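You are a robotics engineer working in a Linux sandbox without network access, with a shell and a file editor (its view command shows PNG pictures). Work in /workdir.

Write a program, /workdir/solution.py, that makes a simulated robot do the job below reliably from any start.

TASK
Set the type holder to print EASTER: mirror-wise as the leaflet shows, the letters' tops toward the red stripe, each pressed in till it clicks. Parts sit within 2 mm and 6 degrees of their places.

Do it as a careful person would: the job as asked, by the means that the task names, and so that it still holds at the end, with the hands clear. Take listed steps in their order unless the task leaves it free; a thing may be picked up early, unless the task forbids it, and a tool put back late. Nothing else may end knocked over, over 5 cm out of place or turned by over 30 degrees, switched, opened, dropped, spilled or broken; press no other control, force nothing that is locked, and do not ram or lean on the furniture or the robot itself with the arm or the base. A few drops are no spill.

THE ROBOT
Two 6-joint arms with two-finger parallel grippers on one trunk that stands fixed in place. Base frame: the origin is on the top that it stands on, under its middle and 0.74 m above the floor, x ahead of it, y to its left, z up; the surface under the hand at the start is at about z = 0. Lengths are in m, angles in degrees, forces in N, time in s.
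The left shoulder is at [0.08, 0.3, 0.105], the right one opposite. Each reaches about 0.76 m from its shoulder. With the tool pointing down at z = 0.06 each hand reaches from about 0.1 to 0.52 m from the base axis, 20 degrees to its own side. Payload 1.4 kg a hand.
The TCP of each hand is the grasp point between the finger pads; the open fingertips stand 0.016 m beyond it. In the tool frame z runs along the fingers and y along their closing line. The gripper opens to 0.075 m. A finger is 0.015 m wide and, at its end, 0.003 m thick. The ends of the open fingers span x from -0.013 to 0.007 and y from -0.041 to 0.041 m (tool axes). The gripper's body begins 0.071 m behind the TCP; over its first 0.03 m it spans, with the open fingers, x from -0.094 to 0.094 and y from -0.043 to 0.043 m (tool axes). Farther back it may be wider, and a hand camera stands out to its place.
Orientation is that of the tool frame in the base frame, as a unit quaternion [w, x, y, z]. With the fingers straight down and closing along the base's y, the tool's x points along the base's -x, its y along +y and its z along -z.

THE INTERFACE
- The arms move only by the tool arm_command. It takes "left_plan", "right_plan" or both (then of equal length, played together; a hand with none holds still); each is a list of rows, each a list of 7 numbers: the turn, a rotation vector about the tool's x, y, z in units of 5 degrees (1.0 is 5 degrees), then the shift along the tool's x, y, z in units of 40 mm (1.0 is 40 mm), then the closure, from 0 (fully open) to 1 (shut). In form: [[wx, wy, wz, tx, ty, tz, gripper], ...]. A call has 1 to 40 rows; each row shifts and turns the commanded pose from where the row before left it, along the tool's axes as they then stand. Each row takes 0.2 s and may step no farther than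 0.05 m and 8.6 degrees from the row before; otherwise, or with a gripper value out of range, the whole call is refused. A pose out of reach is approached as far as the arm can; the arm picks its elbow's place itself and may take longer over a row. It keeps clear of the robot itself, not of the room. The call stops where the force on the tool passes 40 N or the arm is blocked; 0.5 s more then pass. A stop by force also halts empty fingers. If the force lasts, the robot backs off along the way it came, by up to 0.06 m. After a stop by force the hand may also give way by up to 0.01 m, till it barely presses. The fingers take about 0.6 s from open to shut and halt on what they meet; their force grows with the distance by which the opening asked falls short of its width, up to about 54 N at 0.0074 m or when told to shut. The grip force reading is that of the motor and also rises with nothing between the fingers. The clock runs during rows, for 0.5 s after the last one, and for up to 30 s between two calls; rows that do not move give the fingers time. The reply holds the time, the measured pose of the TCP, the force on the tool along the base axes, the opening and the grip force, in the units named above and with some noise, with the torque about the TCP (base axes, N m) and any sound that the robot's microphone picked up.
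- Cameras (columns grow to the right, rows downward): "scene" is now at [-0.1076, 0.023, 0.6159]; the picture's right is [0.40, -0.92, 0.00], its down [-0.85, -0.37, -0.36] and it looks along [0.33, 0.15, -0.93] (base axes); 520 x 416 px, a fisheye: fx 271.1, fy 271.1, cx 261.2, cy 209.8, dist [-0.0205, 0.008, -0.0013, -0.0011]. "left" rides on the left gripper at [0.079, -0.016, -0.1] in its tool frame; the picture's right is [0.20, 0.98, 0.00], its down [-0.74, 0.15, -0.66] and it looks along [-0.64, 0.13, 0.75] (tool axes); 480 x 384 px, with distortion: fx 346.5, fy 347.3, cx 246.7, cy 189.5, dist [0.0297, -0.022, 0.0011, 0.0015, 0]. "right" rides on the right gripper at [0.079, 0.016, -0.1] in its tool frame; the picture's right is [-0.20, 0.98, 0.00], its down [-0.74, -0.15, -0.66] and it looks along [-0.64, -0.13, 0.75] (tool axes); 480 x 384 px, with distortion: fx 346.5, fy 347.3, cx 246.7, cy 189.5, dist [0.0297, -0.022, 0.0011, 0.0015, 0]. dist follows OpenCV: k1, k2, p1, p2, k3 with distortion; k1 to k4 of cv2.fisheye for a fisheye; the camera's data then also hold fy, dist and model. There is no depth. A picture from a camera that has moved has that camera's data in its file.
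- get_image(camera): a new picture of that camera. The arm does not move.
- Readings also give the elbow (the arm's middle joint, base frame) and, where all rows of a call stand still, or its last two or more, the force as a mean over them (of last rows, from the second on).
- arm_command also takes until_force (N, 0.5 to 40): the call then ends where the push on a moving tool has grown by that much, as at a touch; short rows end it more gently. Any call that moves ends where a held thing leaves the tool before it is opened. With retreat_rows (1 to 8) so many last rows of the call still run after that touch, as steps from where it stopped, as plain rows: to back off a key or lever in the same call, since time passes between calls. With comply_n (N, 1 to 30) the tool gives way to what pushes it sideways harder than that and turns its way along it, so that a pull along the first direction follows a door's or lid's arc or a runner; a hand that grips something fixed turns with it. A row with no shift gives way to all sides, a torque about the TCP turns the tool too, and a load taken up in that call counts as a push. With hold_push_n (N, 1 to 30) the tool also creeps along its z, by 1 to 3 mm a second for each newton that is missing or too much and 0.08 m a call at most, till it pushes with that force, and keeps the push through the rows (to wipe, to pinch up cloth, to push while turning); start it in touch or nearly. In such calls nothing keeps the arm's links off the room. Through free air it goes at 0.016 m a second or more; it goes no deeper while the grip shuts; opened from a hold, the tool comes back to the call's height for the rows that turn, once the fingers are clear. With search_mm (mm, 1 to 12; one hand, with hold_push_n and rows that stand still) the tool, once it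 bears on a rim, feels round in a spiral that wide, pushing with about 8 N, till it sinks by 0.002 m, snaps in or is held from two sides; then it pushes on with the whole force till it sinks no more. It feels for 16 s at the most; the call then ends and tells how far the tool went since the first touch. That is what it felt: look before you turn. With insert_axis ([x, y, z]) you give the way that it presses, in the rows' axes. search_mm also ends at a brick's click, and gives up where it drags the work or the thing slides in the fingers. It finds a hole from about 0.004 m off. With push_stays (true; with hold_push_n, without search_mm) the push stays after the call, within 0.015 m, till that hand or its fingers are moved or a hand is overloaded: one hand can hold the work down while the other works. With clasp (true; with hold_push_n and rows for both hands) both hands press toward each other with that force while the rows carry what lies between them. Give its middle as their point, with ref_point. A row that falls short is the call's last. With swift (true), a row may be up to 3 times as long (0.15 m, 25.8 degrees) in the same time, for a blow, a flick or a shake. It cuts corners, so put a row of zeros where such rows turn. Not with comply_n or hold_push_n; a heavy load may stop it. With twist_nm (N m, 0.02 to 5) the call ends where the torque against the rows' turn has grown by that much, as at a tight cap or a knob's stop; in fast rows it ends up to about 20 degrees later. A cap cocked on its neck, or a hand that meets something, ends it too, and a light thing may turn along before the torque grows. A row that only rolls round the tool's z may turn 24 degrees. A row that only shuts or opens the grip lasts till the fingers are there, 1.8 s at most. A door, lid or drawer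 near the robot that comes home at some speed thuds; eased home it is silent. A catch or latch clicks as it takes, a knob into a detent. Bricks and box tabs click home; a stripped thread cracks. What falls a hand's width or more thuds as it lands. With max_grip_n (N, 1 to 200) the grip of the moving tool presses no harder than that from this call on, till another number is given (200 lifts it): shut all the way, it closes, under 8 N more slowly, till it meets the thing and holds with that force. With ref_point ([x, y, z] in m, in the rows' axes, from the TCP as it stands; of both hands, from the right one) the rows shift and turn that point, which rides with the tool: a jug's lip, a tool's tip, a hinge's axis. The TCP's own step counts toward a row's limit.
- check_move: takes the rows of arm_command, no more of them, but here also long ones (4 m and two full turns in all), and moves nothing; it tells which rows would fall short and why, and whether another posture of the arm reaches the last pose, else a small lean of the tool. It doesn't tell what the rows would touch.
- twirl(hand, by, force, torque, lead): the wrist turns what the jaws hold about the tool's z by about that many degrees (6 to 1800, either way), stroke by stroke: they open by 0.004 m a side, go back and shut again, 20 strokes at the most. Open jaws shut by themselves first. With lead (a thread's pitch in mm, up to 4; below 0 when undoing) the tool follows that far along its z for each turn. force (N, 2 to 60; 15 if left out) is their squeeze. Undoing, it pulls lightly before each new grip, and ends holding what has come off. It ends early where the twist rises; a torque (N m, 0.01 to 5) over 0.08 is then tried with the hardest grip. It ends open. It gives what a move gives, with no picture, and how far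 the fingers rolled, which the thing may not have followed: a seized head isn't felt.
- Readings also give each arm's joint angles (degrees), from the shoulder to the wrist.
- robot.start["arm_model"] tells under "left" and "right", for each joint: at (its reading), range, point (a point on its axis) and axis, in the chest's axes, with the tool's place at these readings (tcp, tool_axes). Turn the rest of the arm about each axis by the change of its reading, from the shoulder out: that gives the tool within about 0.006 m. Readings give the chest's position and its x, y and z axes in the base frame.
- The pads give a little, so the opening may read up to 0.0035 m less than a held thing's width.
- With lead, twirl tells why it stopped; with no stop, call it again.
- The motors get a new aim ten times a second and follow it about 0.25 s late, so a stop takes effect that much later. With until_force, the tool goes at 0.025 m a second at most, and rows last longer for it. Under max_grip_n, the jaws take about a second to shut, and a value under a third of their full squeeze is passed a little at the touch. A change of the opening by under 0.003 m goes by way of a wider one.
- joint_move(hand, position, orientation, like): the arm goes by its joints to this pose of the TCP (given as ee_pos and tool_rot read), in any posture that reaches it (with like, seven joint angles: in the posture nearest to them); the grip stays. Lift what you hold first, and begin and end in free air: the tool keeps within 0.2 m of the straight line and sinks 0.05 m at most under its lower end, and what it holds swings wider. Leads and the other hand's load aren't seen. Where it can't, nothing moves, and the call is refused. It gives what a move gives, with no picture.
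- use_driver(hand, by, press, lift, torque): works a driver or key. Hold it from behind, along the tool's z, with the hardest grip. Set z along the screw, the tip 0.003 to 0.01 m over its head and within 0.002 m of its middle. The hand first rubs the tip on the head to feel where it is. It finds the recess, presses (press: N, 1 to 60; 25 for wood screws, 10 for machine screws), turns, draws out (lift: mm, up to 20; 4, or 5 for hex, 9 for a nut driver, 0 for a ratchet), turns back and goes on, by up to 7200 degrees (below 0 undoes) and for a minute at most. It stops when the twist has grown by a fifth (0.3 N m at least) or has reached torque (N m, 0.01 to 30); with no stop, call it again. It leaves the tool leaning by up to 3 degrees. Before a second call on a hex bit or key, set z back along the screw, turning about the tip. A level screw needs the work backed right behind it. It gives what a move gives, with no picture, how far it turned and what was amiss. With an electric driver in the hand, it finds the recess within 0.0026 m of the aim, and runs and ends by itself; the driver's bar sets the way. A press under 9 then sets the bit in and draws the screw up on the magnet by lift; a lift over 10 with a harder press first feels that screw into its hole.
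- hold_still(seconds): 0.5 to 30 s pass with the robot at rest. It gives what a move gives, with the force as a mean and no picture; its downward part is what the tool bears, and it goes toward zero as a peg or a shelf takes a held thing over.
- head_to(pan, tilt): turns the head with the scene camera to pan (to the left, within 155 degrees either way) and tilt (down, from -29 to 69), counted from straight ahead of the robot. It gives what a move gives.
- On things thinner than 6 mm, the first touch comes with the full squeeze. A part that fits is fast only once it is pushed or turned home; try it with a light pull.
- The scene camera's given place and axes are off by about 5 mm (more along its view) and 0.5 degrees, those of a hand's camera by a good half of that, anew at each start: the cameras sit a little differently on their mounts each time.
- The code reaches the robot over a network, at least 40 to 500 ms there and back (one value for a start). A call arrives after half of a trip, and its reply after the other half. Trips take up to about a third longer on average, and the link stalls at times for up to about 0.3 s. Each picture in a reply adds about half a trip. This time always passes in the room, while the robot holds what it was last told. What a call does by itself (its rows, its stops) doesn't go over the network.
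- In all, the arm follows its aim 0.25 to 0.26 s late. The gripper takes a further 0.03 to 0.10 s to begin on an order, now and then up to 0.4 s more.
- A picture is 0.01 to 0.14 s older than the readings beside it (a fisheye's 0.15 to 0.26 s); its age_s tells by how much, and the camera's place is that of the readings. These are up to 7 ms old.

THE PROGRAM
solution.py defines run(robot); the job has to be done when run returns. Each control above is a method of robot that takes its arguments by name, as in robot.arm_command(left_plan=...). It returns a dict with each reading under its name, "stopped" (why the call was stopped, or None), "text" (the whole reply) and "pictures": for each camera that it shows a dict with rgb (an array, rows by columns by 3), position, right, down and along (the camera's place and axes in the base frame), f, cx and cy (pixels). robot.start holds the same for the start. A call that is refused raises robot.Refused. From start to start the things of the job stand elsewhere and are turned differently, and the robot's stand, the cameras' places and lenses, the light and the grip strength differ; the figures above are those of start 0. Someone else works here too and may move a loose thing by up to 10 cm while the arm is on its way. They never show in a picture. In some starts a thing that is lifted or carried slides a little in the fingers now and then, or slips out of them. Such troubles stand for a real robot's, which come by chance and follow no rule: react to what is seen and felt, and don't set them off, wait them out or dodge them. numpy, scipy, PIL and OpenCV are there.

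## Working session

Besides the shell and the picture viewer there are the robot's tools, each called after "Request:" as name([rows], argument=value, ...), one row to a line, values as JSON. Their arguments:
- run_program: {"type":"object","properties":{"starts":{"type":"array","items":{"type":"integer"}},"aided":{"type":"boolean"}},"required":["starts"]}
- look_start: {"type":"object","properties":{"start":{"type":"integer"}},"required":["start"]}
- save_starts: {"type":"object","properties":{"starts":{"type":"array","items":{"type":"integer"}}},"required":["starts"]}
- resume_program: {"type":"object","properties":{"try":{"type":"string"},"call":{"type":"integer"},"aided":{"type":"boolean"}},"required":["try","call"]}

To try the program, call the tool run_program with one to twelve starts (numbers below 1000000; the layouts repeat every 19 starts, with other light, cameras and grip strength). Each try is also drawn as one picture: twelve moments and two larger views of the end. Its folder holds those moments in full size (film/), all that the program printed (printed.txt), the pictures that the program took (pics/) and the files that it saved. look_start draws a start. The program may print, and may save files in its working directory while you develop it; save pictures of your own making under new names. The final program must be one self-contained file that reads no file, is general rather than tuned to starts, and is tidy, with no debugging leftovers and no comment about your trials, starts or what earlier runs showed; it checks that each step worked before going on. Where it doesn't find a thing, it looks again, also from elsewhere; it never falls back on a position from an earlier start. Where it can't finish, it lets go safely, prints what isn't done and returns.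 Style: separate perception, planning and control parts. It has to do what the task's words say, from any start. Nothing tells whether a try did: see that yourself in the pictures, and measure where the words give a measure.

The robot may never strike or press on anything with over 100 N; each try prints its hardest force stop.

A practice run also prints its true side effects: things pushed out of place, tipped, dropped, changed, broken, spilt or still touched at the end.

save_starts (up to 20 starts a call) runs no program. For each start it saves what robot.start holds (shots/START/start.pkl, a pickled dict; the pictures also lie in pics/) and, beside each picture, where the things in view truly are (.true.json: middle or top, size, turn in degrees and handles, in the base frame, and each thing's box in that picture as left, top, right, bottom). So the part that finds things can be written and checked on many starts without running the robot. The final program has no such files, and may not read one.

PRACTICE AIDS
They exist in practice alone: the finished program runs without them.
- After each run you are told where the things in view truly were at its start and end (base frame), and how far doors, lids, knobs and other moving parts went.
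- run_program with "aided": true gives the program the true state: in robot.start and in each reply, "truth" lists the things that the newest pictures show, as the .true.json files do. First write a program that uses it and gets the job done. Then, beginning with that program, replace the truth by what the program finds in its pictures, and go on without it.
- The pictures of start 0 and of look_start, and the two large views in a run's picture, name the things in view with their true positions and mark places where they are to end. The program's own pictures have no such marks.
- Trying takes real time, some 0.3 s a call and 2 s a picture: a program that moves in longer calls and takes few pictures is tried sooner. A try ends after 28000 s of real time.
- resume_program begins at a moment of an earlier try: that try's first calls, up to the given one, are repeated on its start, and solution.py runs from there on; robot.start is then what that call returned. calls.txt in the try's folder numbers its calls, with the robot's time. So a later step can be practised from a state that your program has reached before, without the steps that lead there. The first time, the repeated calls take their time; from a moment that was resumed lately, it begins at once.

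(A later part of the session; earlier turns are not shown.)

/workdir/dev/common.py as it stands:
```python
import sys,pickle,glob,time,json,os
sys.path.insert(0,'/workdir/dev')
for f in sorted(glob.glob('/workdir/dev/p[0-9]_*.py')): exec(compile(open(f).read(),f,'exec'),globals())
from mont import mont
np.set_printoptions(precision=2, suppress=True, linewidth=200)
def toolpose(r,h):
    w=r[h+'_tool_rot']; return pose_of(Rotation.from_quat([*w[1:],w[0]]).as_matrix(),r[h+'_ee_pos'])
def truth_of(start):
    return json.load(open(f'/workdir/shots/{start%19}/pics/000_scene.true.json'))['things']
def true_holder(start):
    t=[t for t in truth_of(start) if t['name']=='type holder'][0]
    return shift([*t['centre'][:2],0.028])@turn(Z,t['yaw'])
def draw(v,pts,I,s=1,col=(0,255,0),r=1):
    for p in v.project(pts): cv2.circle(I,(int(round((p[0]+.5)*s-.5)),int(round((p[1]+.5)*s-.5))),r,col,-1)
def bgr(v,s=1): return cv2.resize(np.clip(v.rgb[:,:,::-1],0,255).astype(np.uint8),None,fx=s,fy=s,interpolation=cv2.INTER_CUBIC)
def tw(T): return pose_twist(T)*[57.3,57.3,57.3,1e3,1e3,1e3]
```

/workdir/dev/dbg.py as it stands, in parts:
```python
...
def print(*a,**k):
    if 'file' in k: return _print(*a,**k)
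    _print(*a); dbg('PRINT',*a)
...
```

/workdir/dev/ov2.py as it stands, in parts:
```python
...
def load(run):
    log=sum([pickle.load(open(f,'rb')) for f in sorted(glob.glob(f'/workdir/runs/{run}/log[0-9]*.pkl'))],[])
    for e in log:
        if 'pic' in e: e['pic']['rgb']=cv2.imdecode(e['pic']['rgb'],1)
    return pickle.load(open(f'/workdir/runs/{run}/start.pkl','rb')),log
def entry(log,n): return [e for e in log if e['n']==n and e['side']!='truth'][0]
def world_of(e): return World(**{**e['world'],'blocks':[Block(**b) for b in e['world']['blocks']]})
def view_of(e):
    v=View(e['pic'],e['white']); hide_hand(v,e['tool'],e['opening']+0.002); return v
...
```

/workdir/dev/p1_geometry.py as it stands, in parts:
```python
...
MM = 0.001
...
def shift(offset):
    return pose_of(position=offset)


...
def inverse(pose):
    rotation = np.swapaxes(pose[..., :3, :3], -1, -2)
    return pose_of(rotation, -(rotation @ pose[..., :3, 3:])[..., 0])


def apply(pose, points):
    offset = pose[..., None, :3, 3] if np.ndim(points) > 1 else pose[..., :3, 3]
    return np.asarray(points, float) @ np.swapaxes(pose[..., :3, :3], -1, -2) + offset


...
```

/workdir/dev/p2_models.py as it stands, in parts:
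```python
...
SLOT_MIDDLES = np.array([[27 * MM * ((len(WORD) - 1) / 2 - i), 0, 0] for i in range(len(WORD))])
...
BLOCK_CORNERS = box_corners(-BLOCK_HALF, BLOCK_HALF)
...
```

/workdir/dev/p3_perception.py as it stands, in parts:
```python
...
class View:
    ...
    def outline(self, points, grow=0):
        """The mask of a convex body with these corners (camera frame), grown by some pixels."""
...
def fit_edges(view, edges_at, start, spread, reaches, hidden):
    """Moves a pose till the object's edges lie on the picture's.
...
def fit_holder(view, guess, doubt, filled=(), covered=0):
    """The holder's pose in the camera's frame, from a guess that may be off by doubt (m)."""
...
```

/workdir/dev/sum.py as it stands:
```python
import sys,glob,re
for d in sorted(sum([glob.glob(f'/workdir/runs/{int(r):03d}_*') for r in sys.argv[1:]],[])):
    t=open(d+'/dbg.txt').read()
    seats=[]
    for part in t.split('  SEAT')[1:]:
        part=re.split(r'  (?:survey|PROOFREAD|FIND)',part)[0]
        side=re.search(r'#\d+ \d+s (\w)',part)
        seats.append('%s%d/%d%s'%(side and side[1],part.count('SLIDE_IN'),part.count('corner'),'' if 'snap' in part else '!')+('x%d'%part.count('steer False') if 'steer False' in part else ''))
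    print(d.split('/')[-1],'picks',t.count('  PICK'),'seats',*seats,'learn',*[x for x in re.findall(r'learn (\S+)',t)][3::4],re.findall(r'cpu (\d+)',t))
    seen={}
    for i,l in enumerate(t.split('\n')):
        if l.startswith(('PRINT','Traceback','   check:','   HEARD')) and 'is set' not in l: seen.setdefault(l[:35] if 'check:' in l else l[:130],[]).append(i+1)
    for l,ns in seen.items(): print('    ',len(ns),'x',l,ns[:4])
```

```bash
cd /workdir; python3 dev/sum.py 16; echo; sed -n 345,455p runs/016_start41/dbg.txt | cut -c1-210
```

```text
016_start38 picks 8 seats r1/3 r1/4 r1/3 r1/4 r1/3 l1/4 learn 0.70 0.98 ['69']
016_start39 picks 13 seats r1/4! r1/3 r1/3 r1/3 r1/4 r1/4 r1/3 learn 1.32 0.81 ['128']
     2 x PRINT Setback with the E: the E is not where it was [66, 108]
     1 x PRINT Setback with the E: the fingers met something on their way to the E [89]
     1 x PRINT Setback with the E: the holder is not where it was [221]
016_start40 picks 10 seats r1/3 r1/3 r1/3 r1/3 r1/3 r1/3 learn 0.80 0.76 ['118']
     1 x PRINT Setback with the T: the T slipped out of the fingers [317]
     1 x PRINT Setback: the holder is not where it was [497]
016_start41 picks 12 seats r1/3 r1/3 r1/3 r1/1 r1/3 r1/3 learn 0.97 1.07 ['127']
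     4 x PRINT Setback with the R: the R is not where it was [362, 393, 416, 450]
016_start42 picks 13 seats r1/3 r1/4 r1/3 r1/4 r1/2 r1/3 learn 0.52 0.74 ['97']
     1 x PRINT Setback with the A: the A is not where it was [87]
     2 x PRINT Setback with the R: the R is not where it was [427, 442]
016_start46 picks 14 seats r1/3 r1/3 r1/3 r1/4 r1/3 l1/4 learn 0.49 0.67 ['128']
     2 x PRINT Setback with the A: the A is not where it was [84, 97]
     1 x PRINT Setback with the S: the S slipped out of the fingers [185]
016_start47 picks 6 seats r1/4 r1/2 r1/2 r1/2 r1/3 r1/3 learn 0.53 ['79']
016_start53 picks 11 seats r1/3 r1/2 r1/2 r1/3 r1/2 r1/2 learn 0.55 1.19 ['97']
     4 x    check: right hand would fall sho [29, 30, 31, 32]
     1 x PRINT Setback with the E: the E slipped out of the fingers [43]
     1 x PRINT Setback with the E: stopped in row 1 (right hand): the held thing left the tool; the commanded pose is now the measured one [45]
     1 x PRINT Setback with the E: no hand can take the E [58]
016_start54 picks 6 seats r1/2 r1/3 r1/2 r1/3 r1/5 r1/2 learn 0.39 ['76']
016_start55 picks 10 seats r1/2 r1/4 r1/4 r1/6 l1/2 r1/3 learn 1.09 1.54 ['105']
016_start67 picks 24 seats r1/3 r1/2 r1/3 l1/4 r1/3 learn 0.79 0.87 ['187']
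     18 x PRINT Setback with the T: no hand can take the T [229, 241, 253, 266]
     1 x PRINT Not done: letter 4 (T), not set. [584]
016_start86 picks 8 seats r1/3 r1/3 r1/3 r2/5 l1/4 r1/2 learn 0.60 0.78 0.87 ['110']
     2 x PRINT Setback with the E: the right hand does not see the holder where it was [20, 38]
     1 x PRINT Setback with the E: the E is not where it was [395]

   #238 seen R?1.67[ -10.   -89.3  -11.2  186.4 -135.5   12.4]
   settled 1 0.82 False [ 186.5 -135.7   12.7] face [-1.   0.2 -0. ] y [0.2 1.  0. ]
    #240 458s r 26  (184,-137,85 y-30 p-15) F [-0.3, 0.9, -0.2] gap 74.8 
   travel right (183,-138,85 y-30 p-15) True [-0.7  0.4 -0.2 -0.   1.1 -0.3]
   #241 seen R+2.33[-121.1   14.6  117.   187.6 -134.3   12.8]
  PICK R 5
    #243 465s r 18  (214,-455,122 y-45 p-1) F [0.1, -0.3, -0.1] gap 74.8 
   travel right (216,-456,120 y-45 p0) True [ 0.4 -0.7  0.1  1.3 -0.3 -2.3]
    #245 473s l 36  (177,-130,57 y-15 p-47) F [0.5, 0.2, 0.3] gap 41.9 
   travel left (175,-132,56 y-15 p-47) True [-0.1  0.  -0.2 -1.5  1.9  0.4]
   #246 follow R ('1.46', np.True_) [ 0.4 -1.9  1.   1.2  3.  -0.3]
    #247 476s l 5 {'until_force': 12} (177,-135,24 y-15 p-46) F [-1.4, -0.1, -0.6] gap 41.9 
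   #248 follow R ('1.42', np.True_) [-1.3 -5.6 -0.2  1.4 -0.4 -1.3]
    #249 477s l 2 {'until_force': 12} (178,-133,21 y-14 p-39) F [0.6, 1.4, -0.5] gap 41.9 
   #250 follow R ('1.38', np.True_) [-0.  -5.1  0.2  1.5 -0.1 -0.7]
    #251 478s l 2 {'until_force': 12} (180,-136,22 y-14 p-34) F [-1.0, 0.9, -0.6] gap 41.9 
   #252 follow R ('1.21', np.True_) [-13.9  -4.7  -0.4   1.5  -3.4  -0.5]
PRINT Setback with the R: the R is not where it was
    #254 487s l 36  (219,456,122 y45 p0) F [0.3, 0.1, -0.7] gap 75.1 
   travel left (216,456,120 y45 p0) True [-0.4 -0.3  0.  -2.4 -2.1 -2.3]
   #255 holder 0.92 176 True
  survey [ -89.1  315.  -120.6] True True R(199,-135) R(277,521) Y(386,-329) R(683,-607) S(568,-625) P(291,-267)
  FIND R 
    #258 498s l 34  (202,-134,89 y-120 p-15) F [-0.5, -0.2, 0.1] gap 75.1 
   travel left (204,-135,85 y-120 p-15) True [-0.2 -0.2 -0.  -1.5 -1.7 -3.7]
   #259 seen R?1.72[ -21.8 -169.8   32.6  191.1 -129.2   21.6]
   settled 1 0.86 False [ 191.3 -128.6   22.5] face [-0.1 -0.4 -0.9] y [ 0.2  0.9 -0.4]
    #261 508s l 34  (218,453,120 y44 p0) F [0.1, 0.6, 0.3] gap 75.1 
   travel left (216,456,120 y45 p0) True [ 0.1  0.1  0.5 -0.3 -3.6  0.4]
    #263 514s r 26  (187,-202,88 y90 p-30) F [0.4, -0.2, 0.9] gap 74.8 
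   travel right (186,-199,85 y90 p-30) True [ 0.2 -0.2  0.3  1.  -1.2 -3.6]
   #264 seen R?1.80[ -10.6  -89.9  -10.9  187.2 -135.8   11.3]
   settled 2 0.88 False [ 187.2 -135.9   11.3] face [-1.   0.2 -0. ] y [0.2 1.  0. ]
    #266 523s r 23  (181,-138,84 y-15 p-15) F [-0.1, -1.0, -0.1] gap 74.8 
   travel right (184,-139,85 y-15 p-15) True [-0.2  0.4 -0.3  2.7  0.2  0.7]
   #267 seen R+2.36[-121.2   14.6  117.   187.  -134.5   13.3]
  PICK R 5
    #269 531s r 18  (218,-454,121 y-45 p-1) F [0.2, -0.7, 0.3] gap 74.8 
   travel right (216,-456,120 y-45 p0) True [-0.  -0.5 -0.2 -1.   2.7 -0.7]
    #271 539s l 36  (176,-132,55 y-14 p-47) F [-0.3, 0.2, 0.6] gap 41.8 
   travel left (175,-132,56 y-15 p-47) True [-0.2  0.2 -0.1 -0.4  0.4  1.7]
   #272 follow R ('1.49', np.True_) [-0.1 -2.   0.8  1.6  2.5 -1. ]
    #273 542s l 5 {'until_force': 12} (176,-133,23 y-14 p-45) F [0.7, 1.4, -0.1] gap 41.8 
   #274 follow R ('1.42', np.True_) [-0.4 -5.2 -0.3  1.7  0.1 -0.6]
    #275 543s l 2 {'until_force': 12} (179,-135,22 y-14 p-40) F [0.1, -1.1, -0.1] gap 41.8 
   #276 follow R ('1.37', np.True_) [-0.6 -5.2  0.4  0.7 -1.  -0.9]
    #277 544s l 2 {'until_force': 12} (180,-135,22 y-14 p-34) F [-0.3, 0.0, -0.1] gap 41.8 
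   #278 follow R ('1.19', np.True_) [-13.3  -4.8   0.    1.7  -3.   -0.9]
PRINT Setback with the R: the R is not where it was
    #280 554s l 36  (216,456,120 y45 p0) F [0.5, -0.2, 0.2] gap 75.3 
   travel left (216,456,120 y45 p0) True [-0.4 -0.3 -0.1 -0.6 -0.5 -0.5]
   #281 holder 0.91 174 True
  survey [ -89.   314.8 -120.6] True True R(199,-135) R(272,516) S(553,-625) R(683,-604) Y(386,-329) P(291,-267)
  FIND R 
    #284 564s l 34  (200,-131,89 y-60 p-15) F [0.3, 1.1, -0.7] gap 75.3 
   travel left (200,-131,85 y-60 p-15) True [ 0.3  0.1 -0.1 -1.  -1.1 -3.9]
   #285 seen R+2.33[-121.1   13.4  117.9  187.2 -136.2   11.6]
  PICK R 5
    #287 574s l 16  (175,-134,55 y-14 p-46) F [-0.2, 1.6, 0.0] gap 41.9 
   travel left (175,-134,55 y-14 p-46) True [ 0.3 -0.   0.  -0.5  0.6 -0.4]
   #288 follow R ('1.49', np.True_) [ 0.5 -1.5  0.8  0.3  1.  -0.1]
    #289 576s l 5 {'until_force': 12} (176,-136,24 y-14 p-46) F [-0.3, -1.1, 0.4] gap 41.9 
   #290 follow R ('1.39', np.True_) [-1.6 -5.7 -0.2  1.  -0.5 -1.7]
    #291 578s l 2 {'until_force': 12} (179,-133,21 y-13 p-39) F [-0.2, 1.0, 0.2] gap 41.9 
   #292 follow R ('1.35', np.True_) [ 0.8 -4.8  0.3  1.5 -0.  -0.3]
    #293 579s l 2 {'until_force': 12} (180,-136,22 y-13 p-34) F [-0.1, 2.1, -0.5] gap 41.9 
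   #294 follow R ('1.19', np.True_) [-0.9 -6.1 -0.5  1.4 -0.6 -0.6]
    #295 581s l 2 {'until_force': 12} (182,-136,21 y-13 p-28) F [-0.1, 0.4, -1.2] gap 41.9 
   #296 follow R ('1.10', np.True_) [ 0.6 -6.  -0.3  1.8  0.2 -0.9]
    #297 582s l 2 {'until_force': 12} (184,-136,20 y-13 p-22) F [-0.3, 1.7, 0.5] gap 41.9 
   #298 follow R None
PRINT Setback with the R: the R is not where it was
    #300 591s l 35  (217,456,121 y45 p0) F [0.2, 1.3, 0.2] gap 74.8 
   travel left (216,456,120 y45 p0) True [-0.5 -0.3  0.  -1.8 -0.5 -1. ]
   #301 holder 0.87 167 True
  survey [ -89.   314.1 -120.6] True True R(199,-135) R(683,-604) R(269,513) Y(386,-329) S(560,-625) P(291,-267)
  FIND R 
    #304 601s l 34  (203,-135,91 y-120 p-15) F [-0.4, 0.4, 0.2] gap 74.8 
    #305 602s l 2  (203,-135,86 y-120 p-15) F [0.4, -0.5, -0.5] gap 74.8 
   travel left (204,-135,85 y-120 p-15) True [-0.3 -0.1  0.1 -0.7  0.  -0.6]
   #306 seen R?1.70[ -22.2 -169.3   32.6  192.4 -128.9   21.9]
   settled 1 0.83 False [ 192.7 -128.2   22.8] face [-0.2 -0.4 -0.9] y [ 0.2  0.9 -0.4]
    #308 613s l 34  (218,454,119 y45 p0) F [-0.6, -0.6, -0.1] gap 74.8 
   travel left (216,456,120 y45 p0) True [-0.1  0.2  0.4 -0.8 -2.4  0.9]
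    #310 619s r 26  (187,-199,88 y90 p-30) F [0.9, 0.5, 0.0] gap 74.8 
   travel right (187,-198,85 y90 p-30) True [ 0.1 -0.1 -0.1 -0.4  0.4 -3.1]
   #311 seen R?1.77[-120.3   14.1  119.3  187.2 -135.6   11.1]
   settled 2 0.87 False [ 187.2 -135.6   11.1] face [-1.   0.2 -0. ] y [-0.2 -1.  -0. ]
    #313 626s r 19  (165,-136,85 y15 p0) F [0.0, -0.2, 0.0] gap 74.8 
   travel right (166,-137,85 y15 p0) True [-0.4 -0.1 -0.1  0.8  1.5 -0.4]
   #314 seen R+2.33[-121.6   17.3  118.1  186.4 -135.    12.5]
  PICK R 5
    #316 633s r 18  (215,-456,120 y-45 p0) F [0.0, 0.2, -0.9] gap 74.8 
   travel right (216,-456,120 y-45 p0) True [-0.  -0.3  0.2  0.1 -0.5  0.3]
    #318 641s l 36  (176,-130,56 y-15 p-47) F [-0.3, -0.2, 1.0] gap 41.9 
   travel left (174,-131,55 y-15 p-47) True [-0.1  0.3 -0.1 -1.2  1.2  0.6]
   #319 follow R ('1.43', np.True_) [ 0.5 -2.1 -1.1  1.   1.8 -1.5]
    #320 644s l 5 {'until_force': 12} (175,-135,22 y-16 p-45) F [0.3, 1.7, 0.4] gap 41.9 
   #321 follow R ('1.42', np.True_) [-1.  -5.3 -0.3  1.6  1.   0.1]
    #322 645s l 2 {'until_force': 12} (179,-135,22 y-14 p-39) F [0.1, -0.7, 0.3] gap 41.9 
   #323 follow R ('1.36', np.True_) [-0.8 -5.7 -0.   0.9 -1.5 -1.6]
    #324 647s l 2 {'until_force': 12} (180,-135,21 y-14 p-34) F [0.0, 0.2, -0.6] gap 41.9 
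   #325 follow R ('1.21', np.True_) [ 0.  -5.4 -0.3  1.4  0.2  0.1]
    #326 648s l 2 {'until_force': 12} (181,-136,22 y-14 p-28) F [-1.5, 2.1, 0.4] gap 41.9 
   #327 follow R ('1.45', np.True_) [-0.7 16.3  0.3 -2.7 -0.4 -0.3]
PRINT Setback with the R: the R is not where it was
    #329 656s l 35  (219,456,121 y45 p0) F [-0.2, 0.1, 0.7] gap 74.9 
   travel left (216,456,120 y45 p0) True [-0.5  0.   0.  -2.3 -2.  -0.7]
   #330 holder 0.91 173 True
  survey [ -89.   315.  -120.7] True True R(199,-135) S(555,-625) R(272,516) R(683,-604) Y(386,-329) P(291,-267)
  FIND R 
```

```bash
cd /workdir/dev; cat ov2.py; cat show.py; python3 ov2.py 016_start41:288:R 016_start41:290:R 016_start41:292:R 016_start41:294:R 016_start41:296:R 016_start41:298:R
```

```text
from common import *
@functools.cache
def load(run):
    log=sum([pickle.load(open(f,'rb')) for f in sorted(glob.glob(f'/workdir/runs/{run}/log[0-9]*.pkl'))],[])
    for e in log:
        if 'pic' in e: e['pic']['rgb']=cv2.imdecode(e['pic']['rgb'],1)
    return pickle.load(open(f'/workdir/runs/{run}/start.pkl','rb')),log
def entry(log,n): return [e for e in log if e['n']==n and e['side']!='truth'][0]
def world_of(e): return World(**{**e['world'],'blocks':[Block(**b) for b in e['world']['blocks']]})
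def view_of(e):
    v=View(e['pic'],e['white']); hide_hand(v,e['tool'],e['opening']+0.002); return v
def crop(I,c,s,h=200):
    x,y=int(c[0]*s),int(c[1]*s); I=cv2.copyMakeBorder(I,h,h,h,h,0); x=np.clip(x,0,I.shape[1]-2*h); y=np.clip(y,0,I.shape[0]-2*h); return I[y:y+2*h,x:x+2*h].copy()
if __name__=='__main__':
    # RUN:n:letter ...
    ims=[]; s=3
    for a in sys.argv[1:]:
        run,n,l=a.split(':'); st,log=load(run); e=entry(log,int(n)); v=view_of(e); I=bgr(v,s); w=world_of(e)
        if e['load'] and e['load']['letter']==l: P=e['load']['pose']
        else:
            tool=e['camera']@e['tool']; bs=[b for b in w.blocks if b.letter==l]; P=inverse(e['camera'])@min(bs,key=lambda b:np.linalg.norm(b.place-tool[:3,3])).pose
        b=fit_block(v,l,P,8); print(a,b and (round(b.quality,2),b.read,tw(inverse(P)@b.pose)))
        draw(v,apply(P,block_edges(l,P).points),I,s,(255,0,0))
        if b: draw(v,apply(b.pose,block_edges(l,b.pose).points),I,s)
        I=crop(I,v.project(P[:3,3]),s,170); cv2.putText(I,n,(3,16),0,0.6,(0,0,255),2); ims.append(I)
    mont(ims,'/workdir/view/m.png',4)
from ov2 import *
ims=[]
for a in sys.argv[1:]:
    run,n=a.split(':'); st,log=load(run); e=entry(log,int(n)); I=bgr(View(e['pic']),1.3 if e['side']!='scene' else 1.2); cv2.putText(I,a,(3,16),0,0.6,(0,0,255),2); ims.append(I[:499,:624])
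mont(ims,'/workdir/view/m.png',3)
016_start41:288:R (np.float64(1.49), np.True_, array([ 0.47, -1.49,  0.8 ,  0.28,  1.03, -0.14]))
016_start41:290:R (np.float64(1.39), np.True_, array([-1.61, -5.74, -0.22,  0.99, -0.53, -1.74]))
016_start41:292:R (np.float64(1.35), np.True_, array([ 0.82, -4.77,  0.32,  1.53, -0.02, -0.34]))
016_start41:294:R (np.float64(1.19), np.True_, array([-0.85, -6.08, -0.46,  1.38, -0.56, -0.58]))
016_start41:296:R (np.float64(1.07), np.True_, array([-0.63,  1.27,  3.38,  0.56, -0.16, -0.45]))
016_start41:298:R None
```

View /workdir/view/m.png

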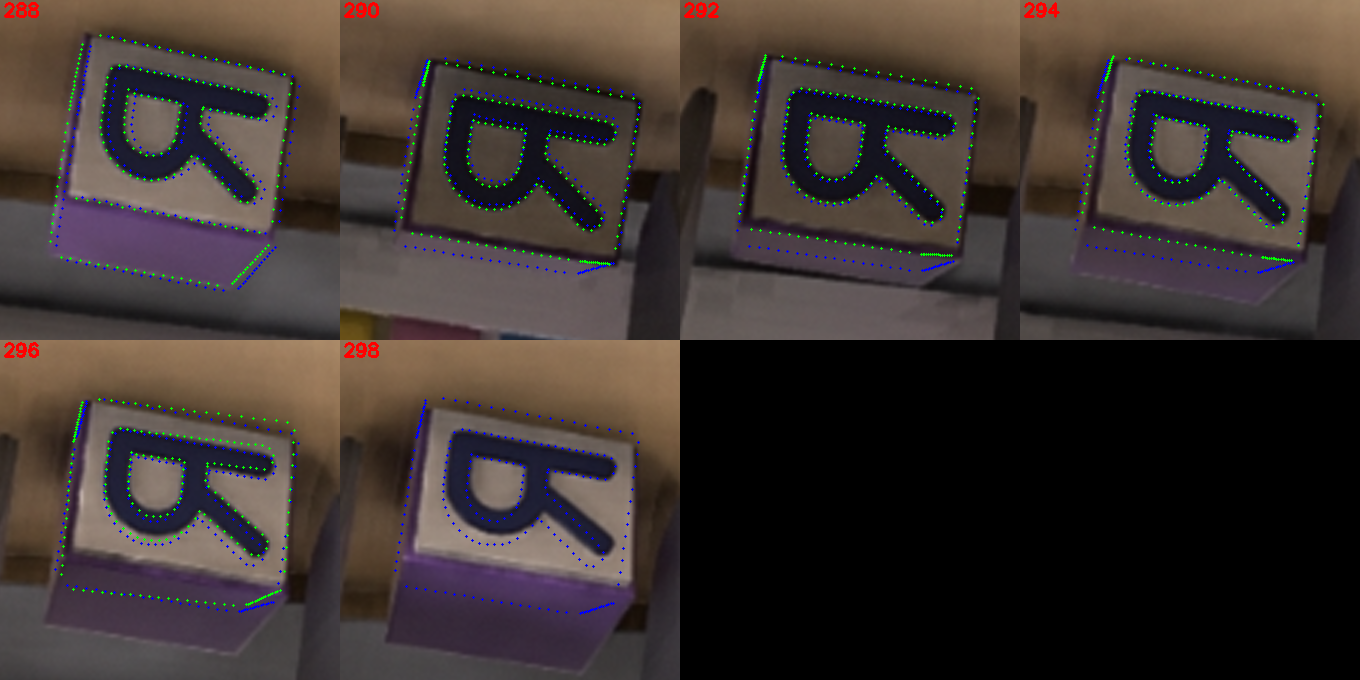

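```bash
cd /workdir; p(){ echo "== $1 $2"; sed -n "$2p" runs/016_start$1/dbg.txt | cut -c1-190; }; p 42 76,87; p 42 416,427; p 46 72,97; p 86 385,395; p 39 196,224; p 40 490,505
```

```text
== 42 76,87
   travel right (216,-456,120 y-45 p0) True [-0.2 -0.7 -0.1 -1.6  2.1 -1.9]
   #56 holder 0.83 418 True
  survey [-89.8 312.9 -60.8] True True R(344,147) T(447,-134) R(683,-547) Y(381,-274) E(372,-150) A(246,-214) P(289,-208) S(374,228) S(523,-592) S(548,-570) A(271,571)
  FIND A 
    #59 114s r 22  (248,-213,87 y60 p-15) F [0.2, 0.2, -0.3] gap 75.1 
   travel right (249,-213,85 y60 p-15) True [-0.5  0.2  0.4 -0.   0.2 -2.3]
   #60 seen A+2.34[  -1.5    0.7   50.1  251.  -221.5   22.5] P+2.36[   1.1   -0.9  -90.2  297.1 -210.4   20. ]
  PICK A 1
    #62 122s r 18  (250,-219,71 y140 p1) F [0.7, 0.0, -0.7] gap 36.3 
   travel right (251,-220,70 y140 p1) True [ 0.5  0.1 -0.1 -1.1 -0.6 -0.8]
   #63 follow A None
PRINT Setback with the A: the A is not where it was
== 42 416,427
   #292 seen R+2.39[  -0.4   -0.  -115.   343.6  149.7   19.8]
  PICK R 5
    #294 544s r 35  (219,-455,118 y-45 p0) F [1.0, -0.7, 1.6] gap 75.2 
   travel right (216,-456,120 y-45 p0) True [ 0.1 -0.  -0.4 -1.6  2.5  1.8]
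    #296 550s l 29  (343,154,69 y-115 p-15) F [-1.7, 0.6, -0.2] gap 42.0 
   travel left (346,154,67 y-115 p-15) True [-0.3 -0.  -0.1 -1.2 -2.4 -1.9]
   #297 follow R ('1.44', np.True_) [-0.5  0.1 -1.4  3.9  2.7 -3. ]
    #298 552s l 2 {'until_force': 12} (346,148,62 y-116 p-15) F [-0.4, 0.5, -0.3] gap 42.0 
   #299 follow R ('1.39', np.True_) [-0.4  0.2 -0.4  0.4 -0.2 -0.6]
    #300 555s l 5 {'until_force': 12} (349,147,33 y-116 p-15) F [0.4, 0.8, 0.1] gap 42.0 
   #301 follow R None
PRINT Setback with the R: the R is not where it was
== 46 72,97
    #52 94s r 16  (218,-456,118 y-45 p0) F [0.3, -0.7, -0.6] gap 75.2 
   travel right (216,-456,120 y-45 p0) True [-0.1 -0.2 -0.2 -2.1  1.3  1.7]
   #53 holder 0.89 450 True
  survey [ -89.8  266.1 -114.5] True True T(162,-10) R(374,56) Y(341,-329) A(186,-401) E(211,209) S(337,-135) S(520,-625) R(640,-607) P(246,-264) E(369,613)
  FIND A 
    #56 99s r 10  (181,-399,89 y-60 p-15) F [-0.2, 0.2, 0.4] gap 75.2 
   travel right (181,-399,85 y-60 p-15) True [-0.3  0.3 -0.  -1.2 -0.1 -4. ]
   #57 seen A+1.88[  19.4   -8.7  106.9  174.9 -414.4   19.3]
  PICK A 1
    #59 106s r 12  (182,-427,65 y-72 p18) F [-0.4, -0.2, 1.4] gap 42.1 
   travel right (182,-427,65 y-72 p18) True [ 0.  -0.3  0.1  0.2 -0.6  0.3]
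   #60 follow A ('1.38', np.True_) [-9.  -0.1 15.1  5.8 -0.5  0.5]
PRINT Setback with the A: the A is not where it was
    #62 110s r 11  (216,-452,117 y-45 p0) F [-0.3, -0.2, -0.9] gap 75.2 
   travel right (216,-456,120 y-45 p0) True [-0.1  0.4  0.3  2.2  2.4  2.5]
   #63 holder 0.89 451 True
  survey [ -89.8  266.1 -114.5] True True T(159,-10) S(520,-625) R(374,58) Y(341,-329) A(186,-401) E(211,209) S(337,-135) R(643,-607) P(246,-264) E(367,613)
  FIND A 
    #66 115s r 10  (182,-401,87 y-60 p-15) F [0.8, 0.0, 0.4] gap 75.2 
   travel right (181,-399,85 y-60 p-15) True [-0.3 -0.3 -0.3 -3.4 -0.6 -1.3]
   #67 seen A+1.88[  19.3   -8.5  107.   174.9 -414.4   19.2]
  PICK A 1
    #69 122s r 12  (181,-427,64 y-71 p18) F [-0.5, -0.5, 0.0] gap 42.1 
   travel right (182,-427,65 y-71 p18) True [ 0.2 -0.2  0.1  0.2 -1.3  0.8]
   #70 follow A ('1.38', np.True_) [-9.1 -0.  15.2  5.9 -0.8  0.5]
PRINT Setback with the A: the A is not where it was
== 86 385,395
   #263 seen
    #265 517s r 24  (224,111,85 y0 p-15) F [0.5, -0.6, -1.1] gap 75.0 
   travel right (224,110,85 y0 p-15) True [-0.1  0.4 -0.2  0.1  1.  -0.4]
   #266 seen E+2.32[-15.2   6.9  43.  234.2 121.1  27.3]
  PICK E 4
    #268 530s r 34  (215,-456,121 y-45 p0) F [0.4, -0.7, 0.4] gap 75.0 
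   travel right (216,-456,120 y-45 p0) True [ 0.3 -0.2 -0.1  0.5 -0.6 -1.3]
    #270 535s l 18  (228,129,75 y44 p-10) F [-0.5, 0.4, 0.6] gap 42.2 
   travel left (230,130,73 y44 p-11) True [ 0.1  0.4  0.2  2.7  0.5 -2.5]
   #271 follow E ('1.44', np.True_) [ -0.1   0.7   1.4  -6.6   5.3 -17.9]
PRINT Setback with the E: the E is not where it was
== 39 196,224
   #158 holder 0.75 147 True
   block [-7.3  8.2  0.5  0.8  0.5 18.8] load [-1.   0.3 16.9] face 1.00
    #159 330s r 2 {'until_force': 12} (320,-148,69 y-90 p22) F [-0.1, -0.6, -0.8] gap 26.9 
   #160 holder 0.74 146 True
   block [-7.4  6.6  0.4 -0.6  0.1 14.6] load [-1.   0.3 16.9] face 1.00
   steer True
  SLIDE_IN [1. 1.]
    #161 333s r 10 {'hold_push_n': 1.5} (321,-147,64 y-90 p22) F [-0.1, 0.9, 3.2] gap 26.9 
   #162 holder 0.71 130 True
   block [-6.5  6.2  0.5 -1.7  0.5 11.4] load [-1.   0.3 16.9] face 1.00
   corner [-3.4 -1.1  8.8]
    #163 335s r 9 {'hold_push_n': 1.5} (322,-150,63 y-90 p23) F [-0.2, -0.2, 2.5] gap 26.9 
   #164 holder 0.72 136 True
   block [-6.7  7.3  1.1 -0.5  1.2 11.3] load [-1.   0.3 16.9] face 1.00
   corner [-2.6 -0.4  8.5]
    #165 338s r 7 {'hold_push_n': 1.5} (322,-153,60 y-90 p23) F [0.2, 1.5, 1.2] gap 26.9 
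   #166 holder 0.76 141 True
   block [-7.1  8.1  1.1  1.8  1.6  7.8] load [-1.   0.3 16.9] face 1.00
   corner [-0.6 -0.1  4.8]
    #167 340s r 6 {'hold_push_n': 1.5} (323,-154,60 y-89 p24) F [-0.4, 2.2, 1.2] gap 26.9 
   #168 holder 0.72 135 True
   block [-7.2  8.9  1.3  1.9  1.6  7.7] load [-1.   0.3 16.9] face 1.00
   corner [-0.7 -0.   4.6]
    #169 342s r 6 {'hold_push_n': 1.5} (323,-155,59 y-89 p25) F [-0.9, 2.1, 0.8] gap 26.9 
   #170 holder 0.69 129 True
PRINT Setback with the E: the holder is not where it was
    #172 346s r 18  (216,-462,126 y-45 p-2) F [1.0, 0.0, -0.6] gap 26.9 
    #173 347s r 2  (213,-457,123 y-45 p-1) F [0.0, 0.3, 0.5] gap 26.9 
   travel right (216,-456,120 y-45 p0) True [ 0.3 -0.7  0.   0.6 -2.5 -3. ]
== 40 490,505
    #350 740s r 26  (217,-456,120 y-45 p0) F [1.5, -0.8, 0.6] gap 74.8 
   travel right (215,-456,120 y-45 p0) True [-0.7 -0.  -0.2 -1.2  1.1  0.4]
   #351 holder 0.71 90 True
  survey [-93.8 514.3 -77.9] True True Y(391,-329) S(560,-625) R(269,551) P(296,-264) R(324,-48) S(324,-132) A(324,-163) E(324,-76) T(324,-104) E(324,-190) R(683,-602)
    #354 750s r 27  (512,-82,88 y0 p-30) F [0.0, -0.5, -0.2] gap 74.8 
   travel right (513,-81,85 y0 p-30) True [-0.  -0.2  0.3 -1.5 -1.3 -2.7]
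   #355 holder 0.24 60 False
PRINT Setback: the holder is not where it was
  PROOFREAD
    #357 757s r 27  (216,-456,118 y-45 p0) F [-0.5, -0.2, 0.7] gap 74.8 
   travel right (215,-456,120 y-45 p0) True [ 0.4 -0.2  0.1 -0.5  0.2  1.6]
   #358 holder 0.64 81 True
  survey [ -88.6  313.1 -113.1] True True R(269,551) Y(391,-329) P(296,-264) S(568,-625) R(683,-602)
    #361 766s r 20  (321,-119,85 y-30 p-14) F [-0.7, -0.2, -0.3] gap 74.8 
   travel right (321,-121,85 y-30 p-15) True [-0.4  0.6 -0.2  1.2  1.2  0.2]
   #362 holder 0.94 186 True
```

```bash
cd /workdir; sed -n 88,93p runs/016_start42/dbg.txt | cut -c1-200; sed -n 428,442p runs/016_start42/dbg.txt | cut -c1-200; sed -n 396,420p runs/016_start86/dbg.txt | cut -c1-200; ls runs/016_start86; cd dev; python3 ov2.py 016_start42:63:A 016_start42:299:R 016_start42:301:R 016_start86:271:E 016_start46:60:A 016_start46:70:A
```

```text
    #65 131s r 33  (216,-455,118 y-45 p0) F [-1.2, 0.4, 0.0] gap 75.0 
   travel right (216,-456,120 y-45 p0) True [ 0.3 -0.1 -0.4  0.6  0.8  1.9]
   #66 holder 0.79 399 True
  survey [-89.8 312.9 -60.8] True True R(344,147) T(447,-134) Y(381,-274) R(683,-544) E(372,-150) A(244,-155) P(289,-208) S(374,228) S(528,-585) A(269,568)
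  FIND A 
    #69 140s r 24  (249,-156,87 y75 p-15) F [0.0, 0.3, -0.9] gap 75.0 
    #303 563s l 31  (220,457,122 y44 p0) F [-0.5, 0.4, -0.5] gap 74.8 
   travel left (216,456,120 y45 p0) True [-0.4 -0.2  0.7 -4.  -1.5 -1.8]
   #304 holder 0.94 180 True
  survey [-89.9 312.2 -60.7] True True R(344,145) R(683,-544) Y(384,-273) P(289,-208) S(525,-587)
  FIND R 
    #307 570s l 20  (350,150,85 y0 p-14) F [-0.7, -0.2, 0.6] gap 74.8 
   travel left (350,150,85 y0 p-15) True [ 0.2  0.6 -0.1  0.5  0.8  0.2]
   #308 seen R+2.41[  -0.5   -0.4 -115.3  346.3  146.5   16.4]
  PICK R 5
    #310 579s l 23  (348,150,65 y-115 p-15) F [0.3, 0.2, 0.2] gap 42.2 
   travel left (348,151,64 y-115 p-16) True [-0.4  0.6 -0.1 -0.5  0.3 -0.9]
   #311 follow R ('1.37', np.True_) [-0.8  0.5 -0.6  1.7 -0.9 -0.4]
    #312 581s l 5 {'until_force': 12} (347,149,31 y-116 p-15) F [0.0, 0.2, 0.4] gap 42.2 
   #313 follow R None
PRINT Setback with the R: the R is not where it was
    #273 540s l 18  (215,456,121 y45 p0) F [-0.7, -0.2, -0.4] gap 75.1 
   travel left (216,456,120 y45 p0) True [-0.6 -0.2 -0.5  0.4  0.3 -0.9]
   #274 holder 0.77 206 True
  survey [ -90.5  318.3 -172.2] True True Y(395,-394) E(227,115) R(269,496) R(344,71) P(295,-327) E(271,573)
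  FIND E 
    #277 549s l 28  (228,120,86 y-105 p-15) F [0.3, -0.1, -0.3] gap 75.1 
   travel left (230,120,85 y-105 p-15) True [-0.2  0.1  0.  -0.4 -1.5 -1.2]
   #278 seen R?1.50[ 27.8   6.1  29.  334.6  83.4  26.3] E+2.31[-15.6   6.5  43.8 226.7 116.3  10.8]
  PICK E 4
    #280 562s l 28  (222,126,57 y45 p-10) F [-0.1, 0.0, -0.4] gap 42.2 
   travel left (222,126,57 y45 p-11) True [ 0.2  0.4  0.1 -0.2  0.2  0.1]
   #281 follow E ('1.31', np.True_) [-0.5  1.  -0.1 -0.7  0.  -0.4]
    #282 564s l 5 {'until_force': 12} (222,116,28 y45 p-10) F [0.0, -0.3, 1.1] gap 42.2 
   #283 follow E ('1.32', np.True_) [ 0.2  0.1 -0.1 -1.2 -0.5  0.5]
    #284 566s l 2  (223,117,28 y45 p-10) F [-0.1, -0.2, 0.6] gap 26.8 
    #285 568s l 5  (223,126,54 y45 p-10) F [-0.6, 0.0, 0.4] gap 26.8 
  DELIVER 4
   #286 follow E ('1.36', np.True_) [-0.1 -0.3 -0.1  1.1 -0.2  0.3]
    #288 578s l 27  (318,-125,83 y-90 p-22) F [1.1, -0.3, 0.4] gap 26.8 
   travel left (319,-126,81 y-90 p-23) True [ 0.2  0.1 -0.2  0.2 -1.2 -2.3]
  SEAT  4 
    #289 579s l 3 {'until_force': 12} (317,-129,88 y-91 p-16) F [-0.8, 1.0, -1.6] gap 26.8 
   #290 follow E ('1.36', np.True_) [-1.1  0.5 -1.  -1.  -0.3  0.4]
   #290 holder 0.95 242 True
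   block [ 6.3  6.8 -0.9  0.1 -0.2 38.1] load [ 2.  -0.4 15.8] face 1.00
calls.txt
dbg.txt
film
film.png
log00.pkl
log01.pkl
pics
printed.txt
solution.py
start.pkl
016_start42:63:A None
016_start42:299:R (np.float64(1.39), np.True_, array([-0.39,  0.25, -0.36,  0.45, -0.17, -0.6 ]))
016_start42:301:R (np.float64(0.68), np.False_, array([-0.37,  0.22,  0.39, -0.46,  0.57,  0.86]))
016_start86:271:E None
016_start46:60:A None
016_start46:70:A None
```

View /workdir/view/m.png

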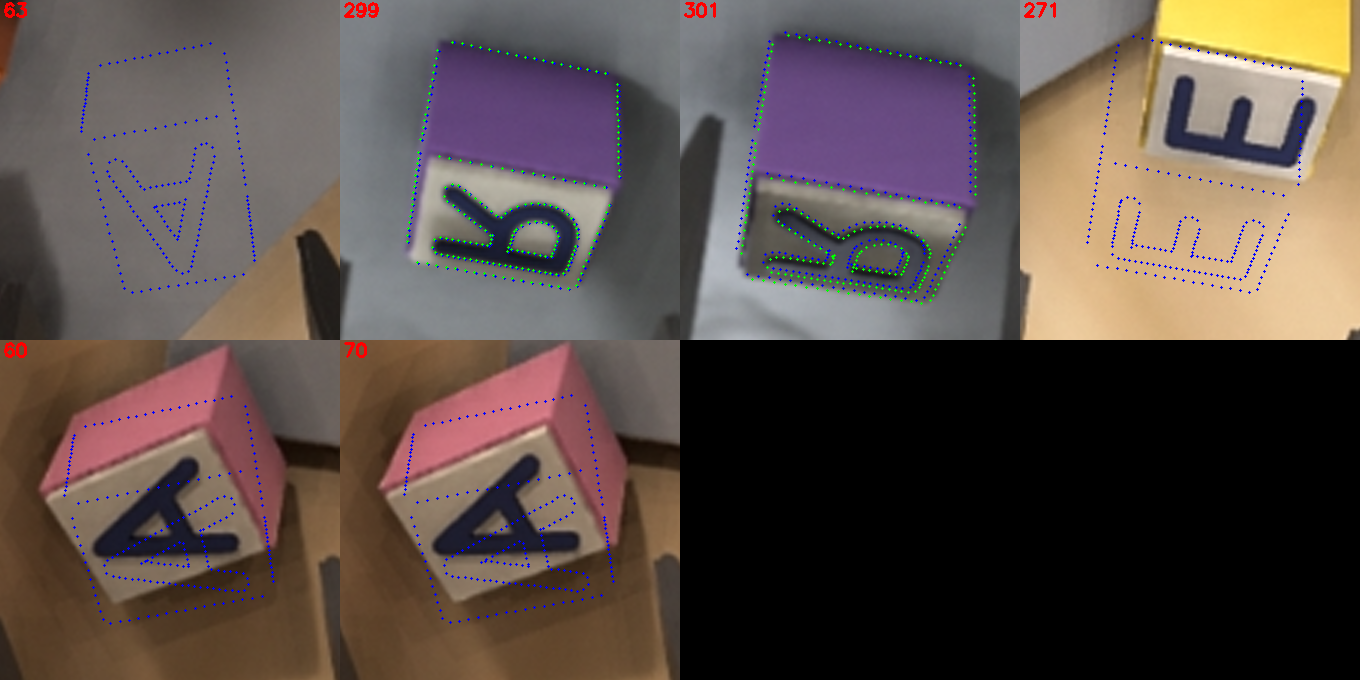

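```bash
cd /workdir; python3 - <<'E'
import glob,re
for d in sorted(glob.glob('runs/01[456]_*')):
    L=open(d+'/dbg.txt').read().split('\n'); out=[]
    for i,l in enumerate(L):
        if l.startswith('  survey'):
            j=i-1; s=[]
            while 'holder' in L[j] and '#' in L[j]: m=re.search(r'holder (\S+) (\d+)',L[j]); s.append(m[1][1:]+'/'+m[2]); j-=1
            out.append('<'.join(s))
    print(d[-7:],out[0],'…',*out[-4:])
E
cd dev; cat ovh.py; python3 - <<'E'
from ov2 import *
st,log=load('016_start39'); e=entry(log,170); v=view_of(e); w=world_of(e)
cov=v.outline(apply(e['load']['pose'],BLOCK_CORNERS),4)
fit=fit_holder(v,inverse(e['camera'])@w.holder,6*MM,w.filled,cov); print(fit.support,fit.count,w.filled)
pitch=SLOT_MIDDLES[0]-SLOT_MIDDLES[1]
for way in (1,-1):
    r=fit_edges(v, functools.partial(holder_edges, v, w.filled), fit.pose @ shift(way * pitch),np.repeat([0.3, 0.5 * MM], 3), (1.5,), v.hidden | cov); print(way,r.support,r.count)
E
python3 ovh.py 016_start39:170 016_start39:168
```

```text
start20 .81/487 … .80/277 .90/240 .93/177 .99/125
start26 .89/535 … .95/331 .86/233 .80/153 .81/103
start29 .72/432 … .77/268 .74/197 .84/156 .88/107
start36 .98/589 … .94/338 .91/249 .99/193 .95/123
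start24 .77/466 … .82/284 .82/223 .93/177 .97/122
start25 .99/599 … .99/345 .99/267 .98/186 .00/127
start28 .75/455 … .80/207 .81/208 .80/146 .91/105<.45/120<.46/121
start30 .99/595 … .82/288 .82/227 .74/145 .78/100
start31 .92/554 … .99/344 .98/261 .99/183 .96/121
start32 .90/541 … .91/312 .92/247 .94/176 .96/113
start33 .91/551 … .90/312 .91/246 .93/177 .93/118
start34 .89/539 … .90/311 .92/247 .94/183 .00/127
start35 .88/532 … .88/228 .88/229 .91/165 .90/103
start37 .83/504 … .79/272 .82/219 .81/157 .86/108<.41/108<.44/116
start48 .82/497 … .90/238 .88/234 .91/166 .89/109
start38 .97/584 … .95/330 .96/256 .93/180 .97/124
start39 .75/456 … .81/280 .89/238 .88/168 .99/126
start40 .76/458 … .77/208 .71/135 .71/90 .64/81
start41 .79/477 … .91/174 .87/167 .91/173 .80/101
start42 .82/495 … .95/180 .94/180 .95/181 .99/125
start46 .90/541 … .91/318 .92/249 .94/184 .00/127
start47 .73/439 … .79/267 .75/193 .92/164 .90/109
start53 .90/541 … .90/317 .92/251 .93/182 .97/123
start54 .89/539 … .88/295 .91/232 .88/155 .80/93
start55 .82/497 … .91/252 .91/252 .92/181 .87/112
start67 .91/547 … .94/151 .93/148 .94/149 .94/149
start86 .80/482 … .77/205 .77/206 .79/154 .89/112
from ov2 import *
ims=[]; s=2
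for a in sys.argv[1:]:
    run,n=a.split(':'); st,log=load(run); e=entry(log,int(n)); v=view_of(e); I=bgr(v,s); w=world_of(e)
    covered=v.outline(apply(e['load']['pose'],BLOCK_CORNERS),4) if e['load'] else 0
    G=inverse(e['camera'])@w.holder
    f=fit_holder(v,G,6*MM,w.filled,covered); print(a,round(f.support,2),f.count,tw(inverse(G)@f.pose))
    for P,c in ((G,(255,0,0)),(f.pose,(0,255,0))):
        ed=holder_edges(v,w.filled,P); pts=apply(P,ed.points); ok=sample(v.hidden|covered,v.project(pts))==0
        draw(v,pts[ok],I,s,c)
    cv2.putText(I,a,(3,16),0,0.6,(0,0,255),2); ims.append(I)
mont(ims,'/workdir/view/m.png',2)
0.6898395721925134 129 set()
1 0.6945812807881774 141
-1 0.7643312101910829 120
016_start39:170 0.69 129 [-1.26  0.04 -0.13  0.03 -0.1   0.9 ]
016_start39:168 0.72 135 [-0.12 -0.72 -0.08  0.99  0.4   1.82]
```

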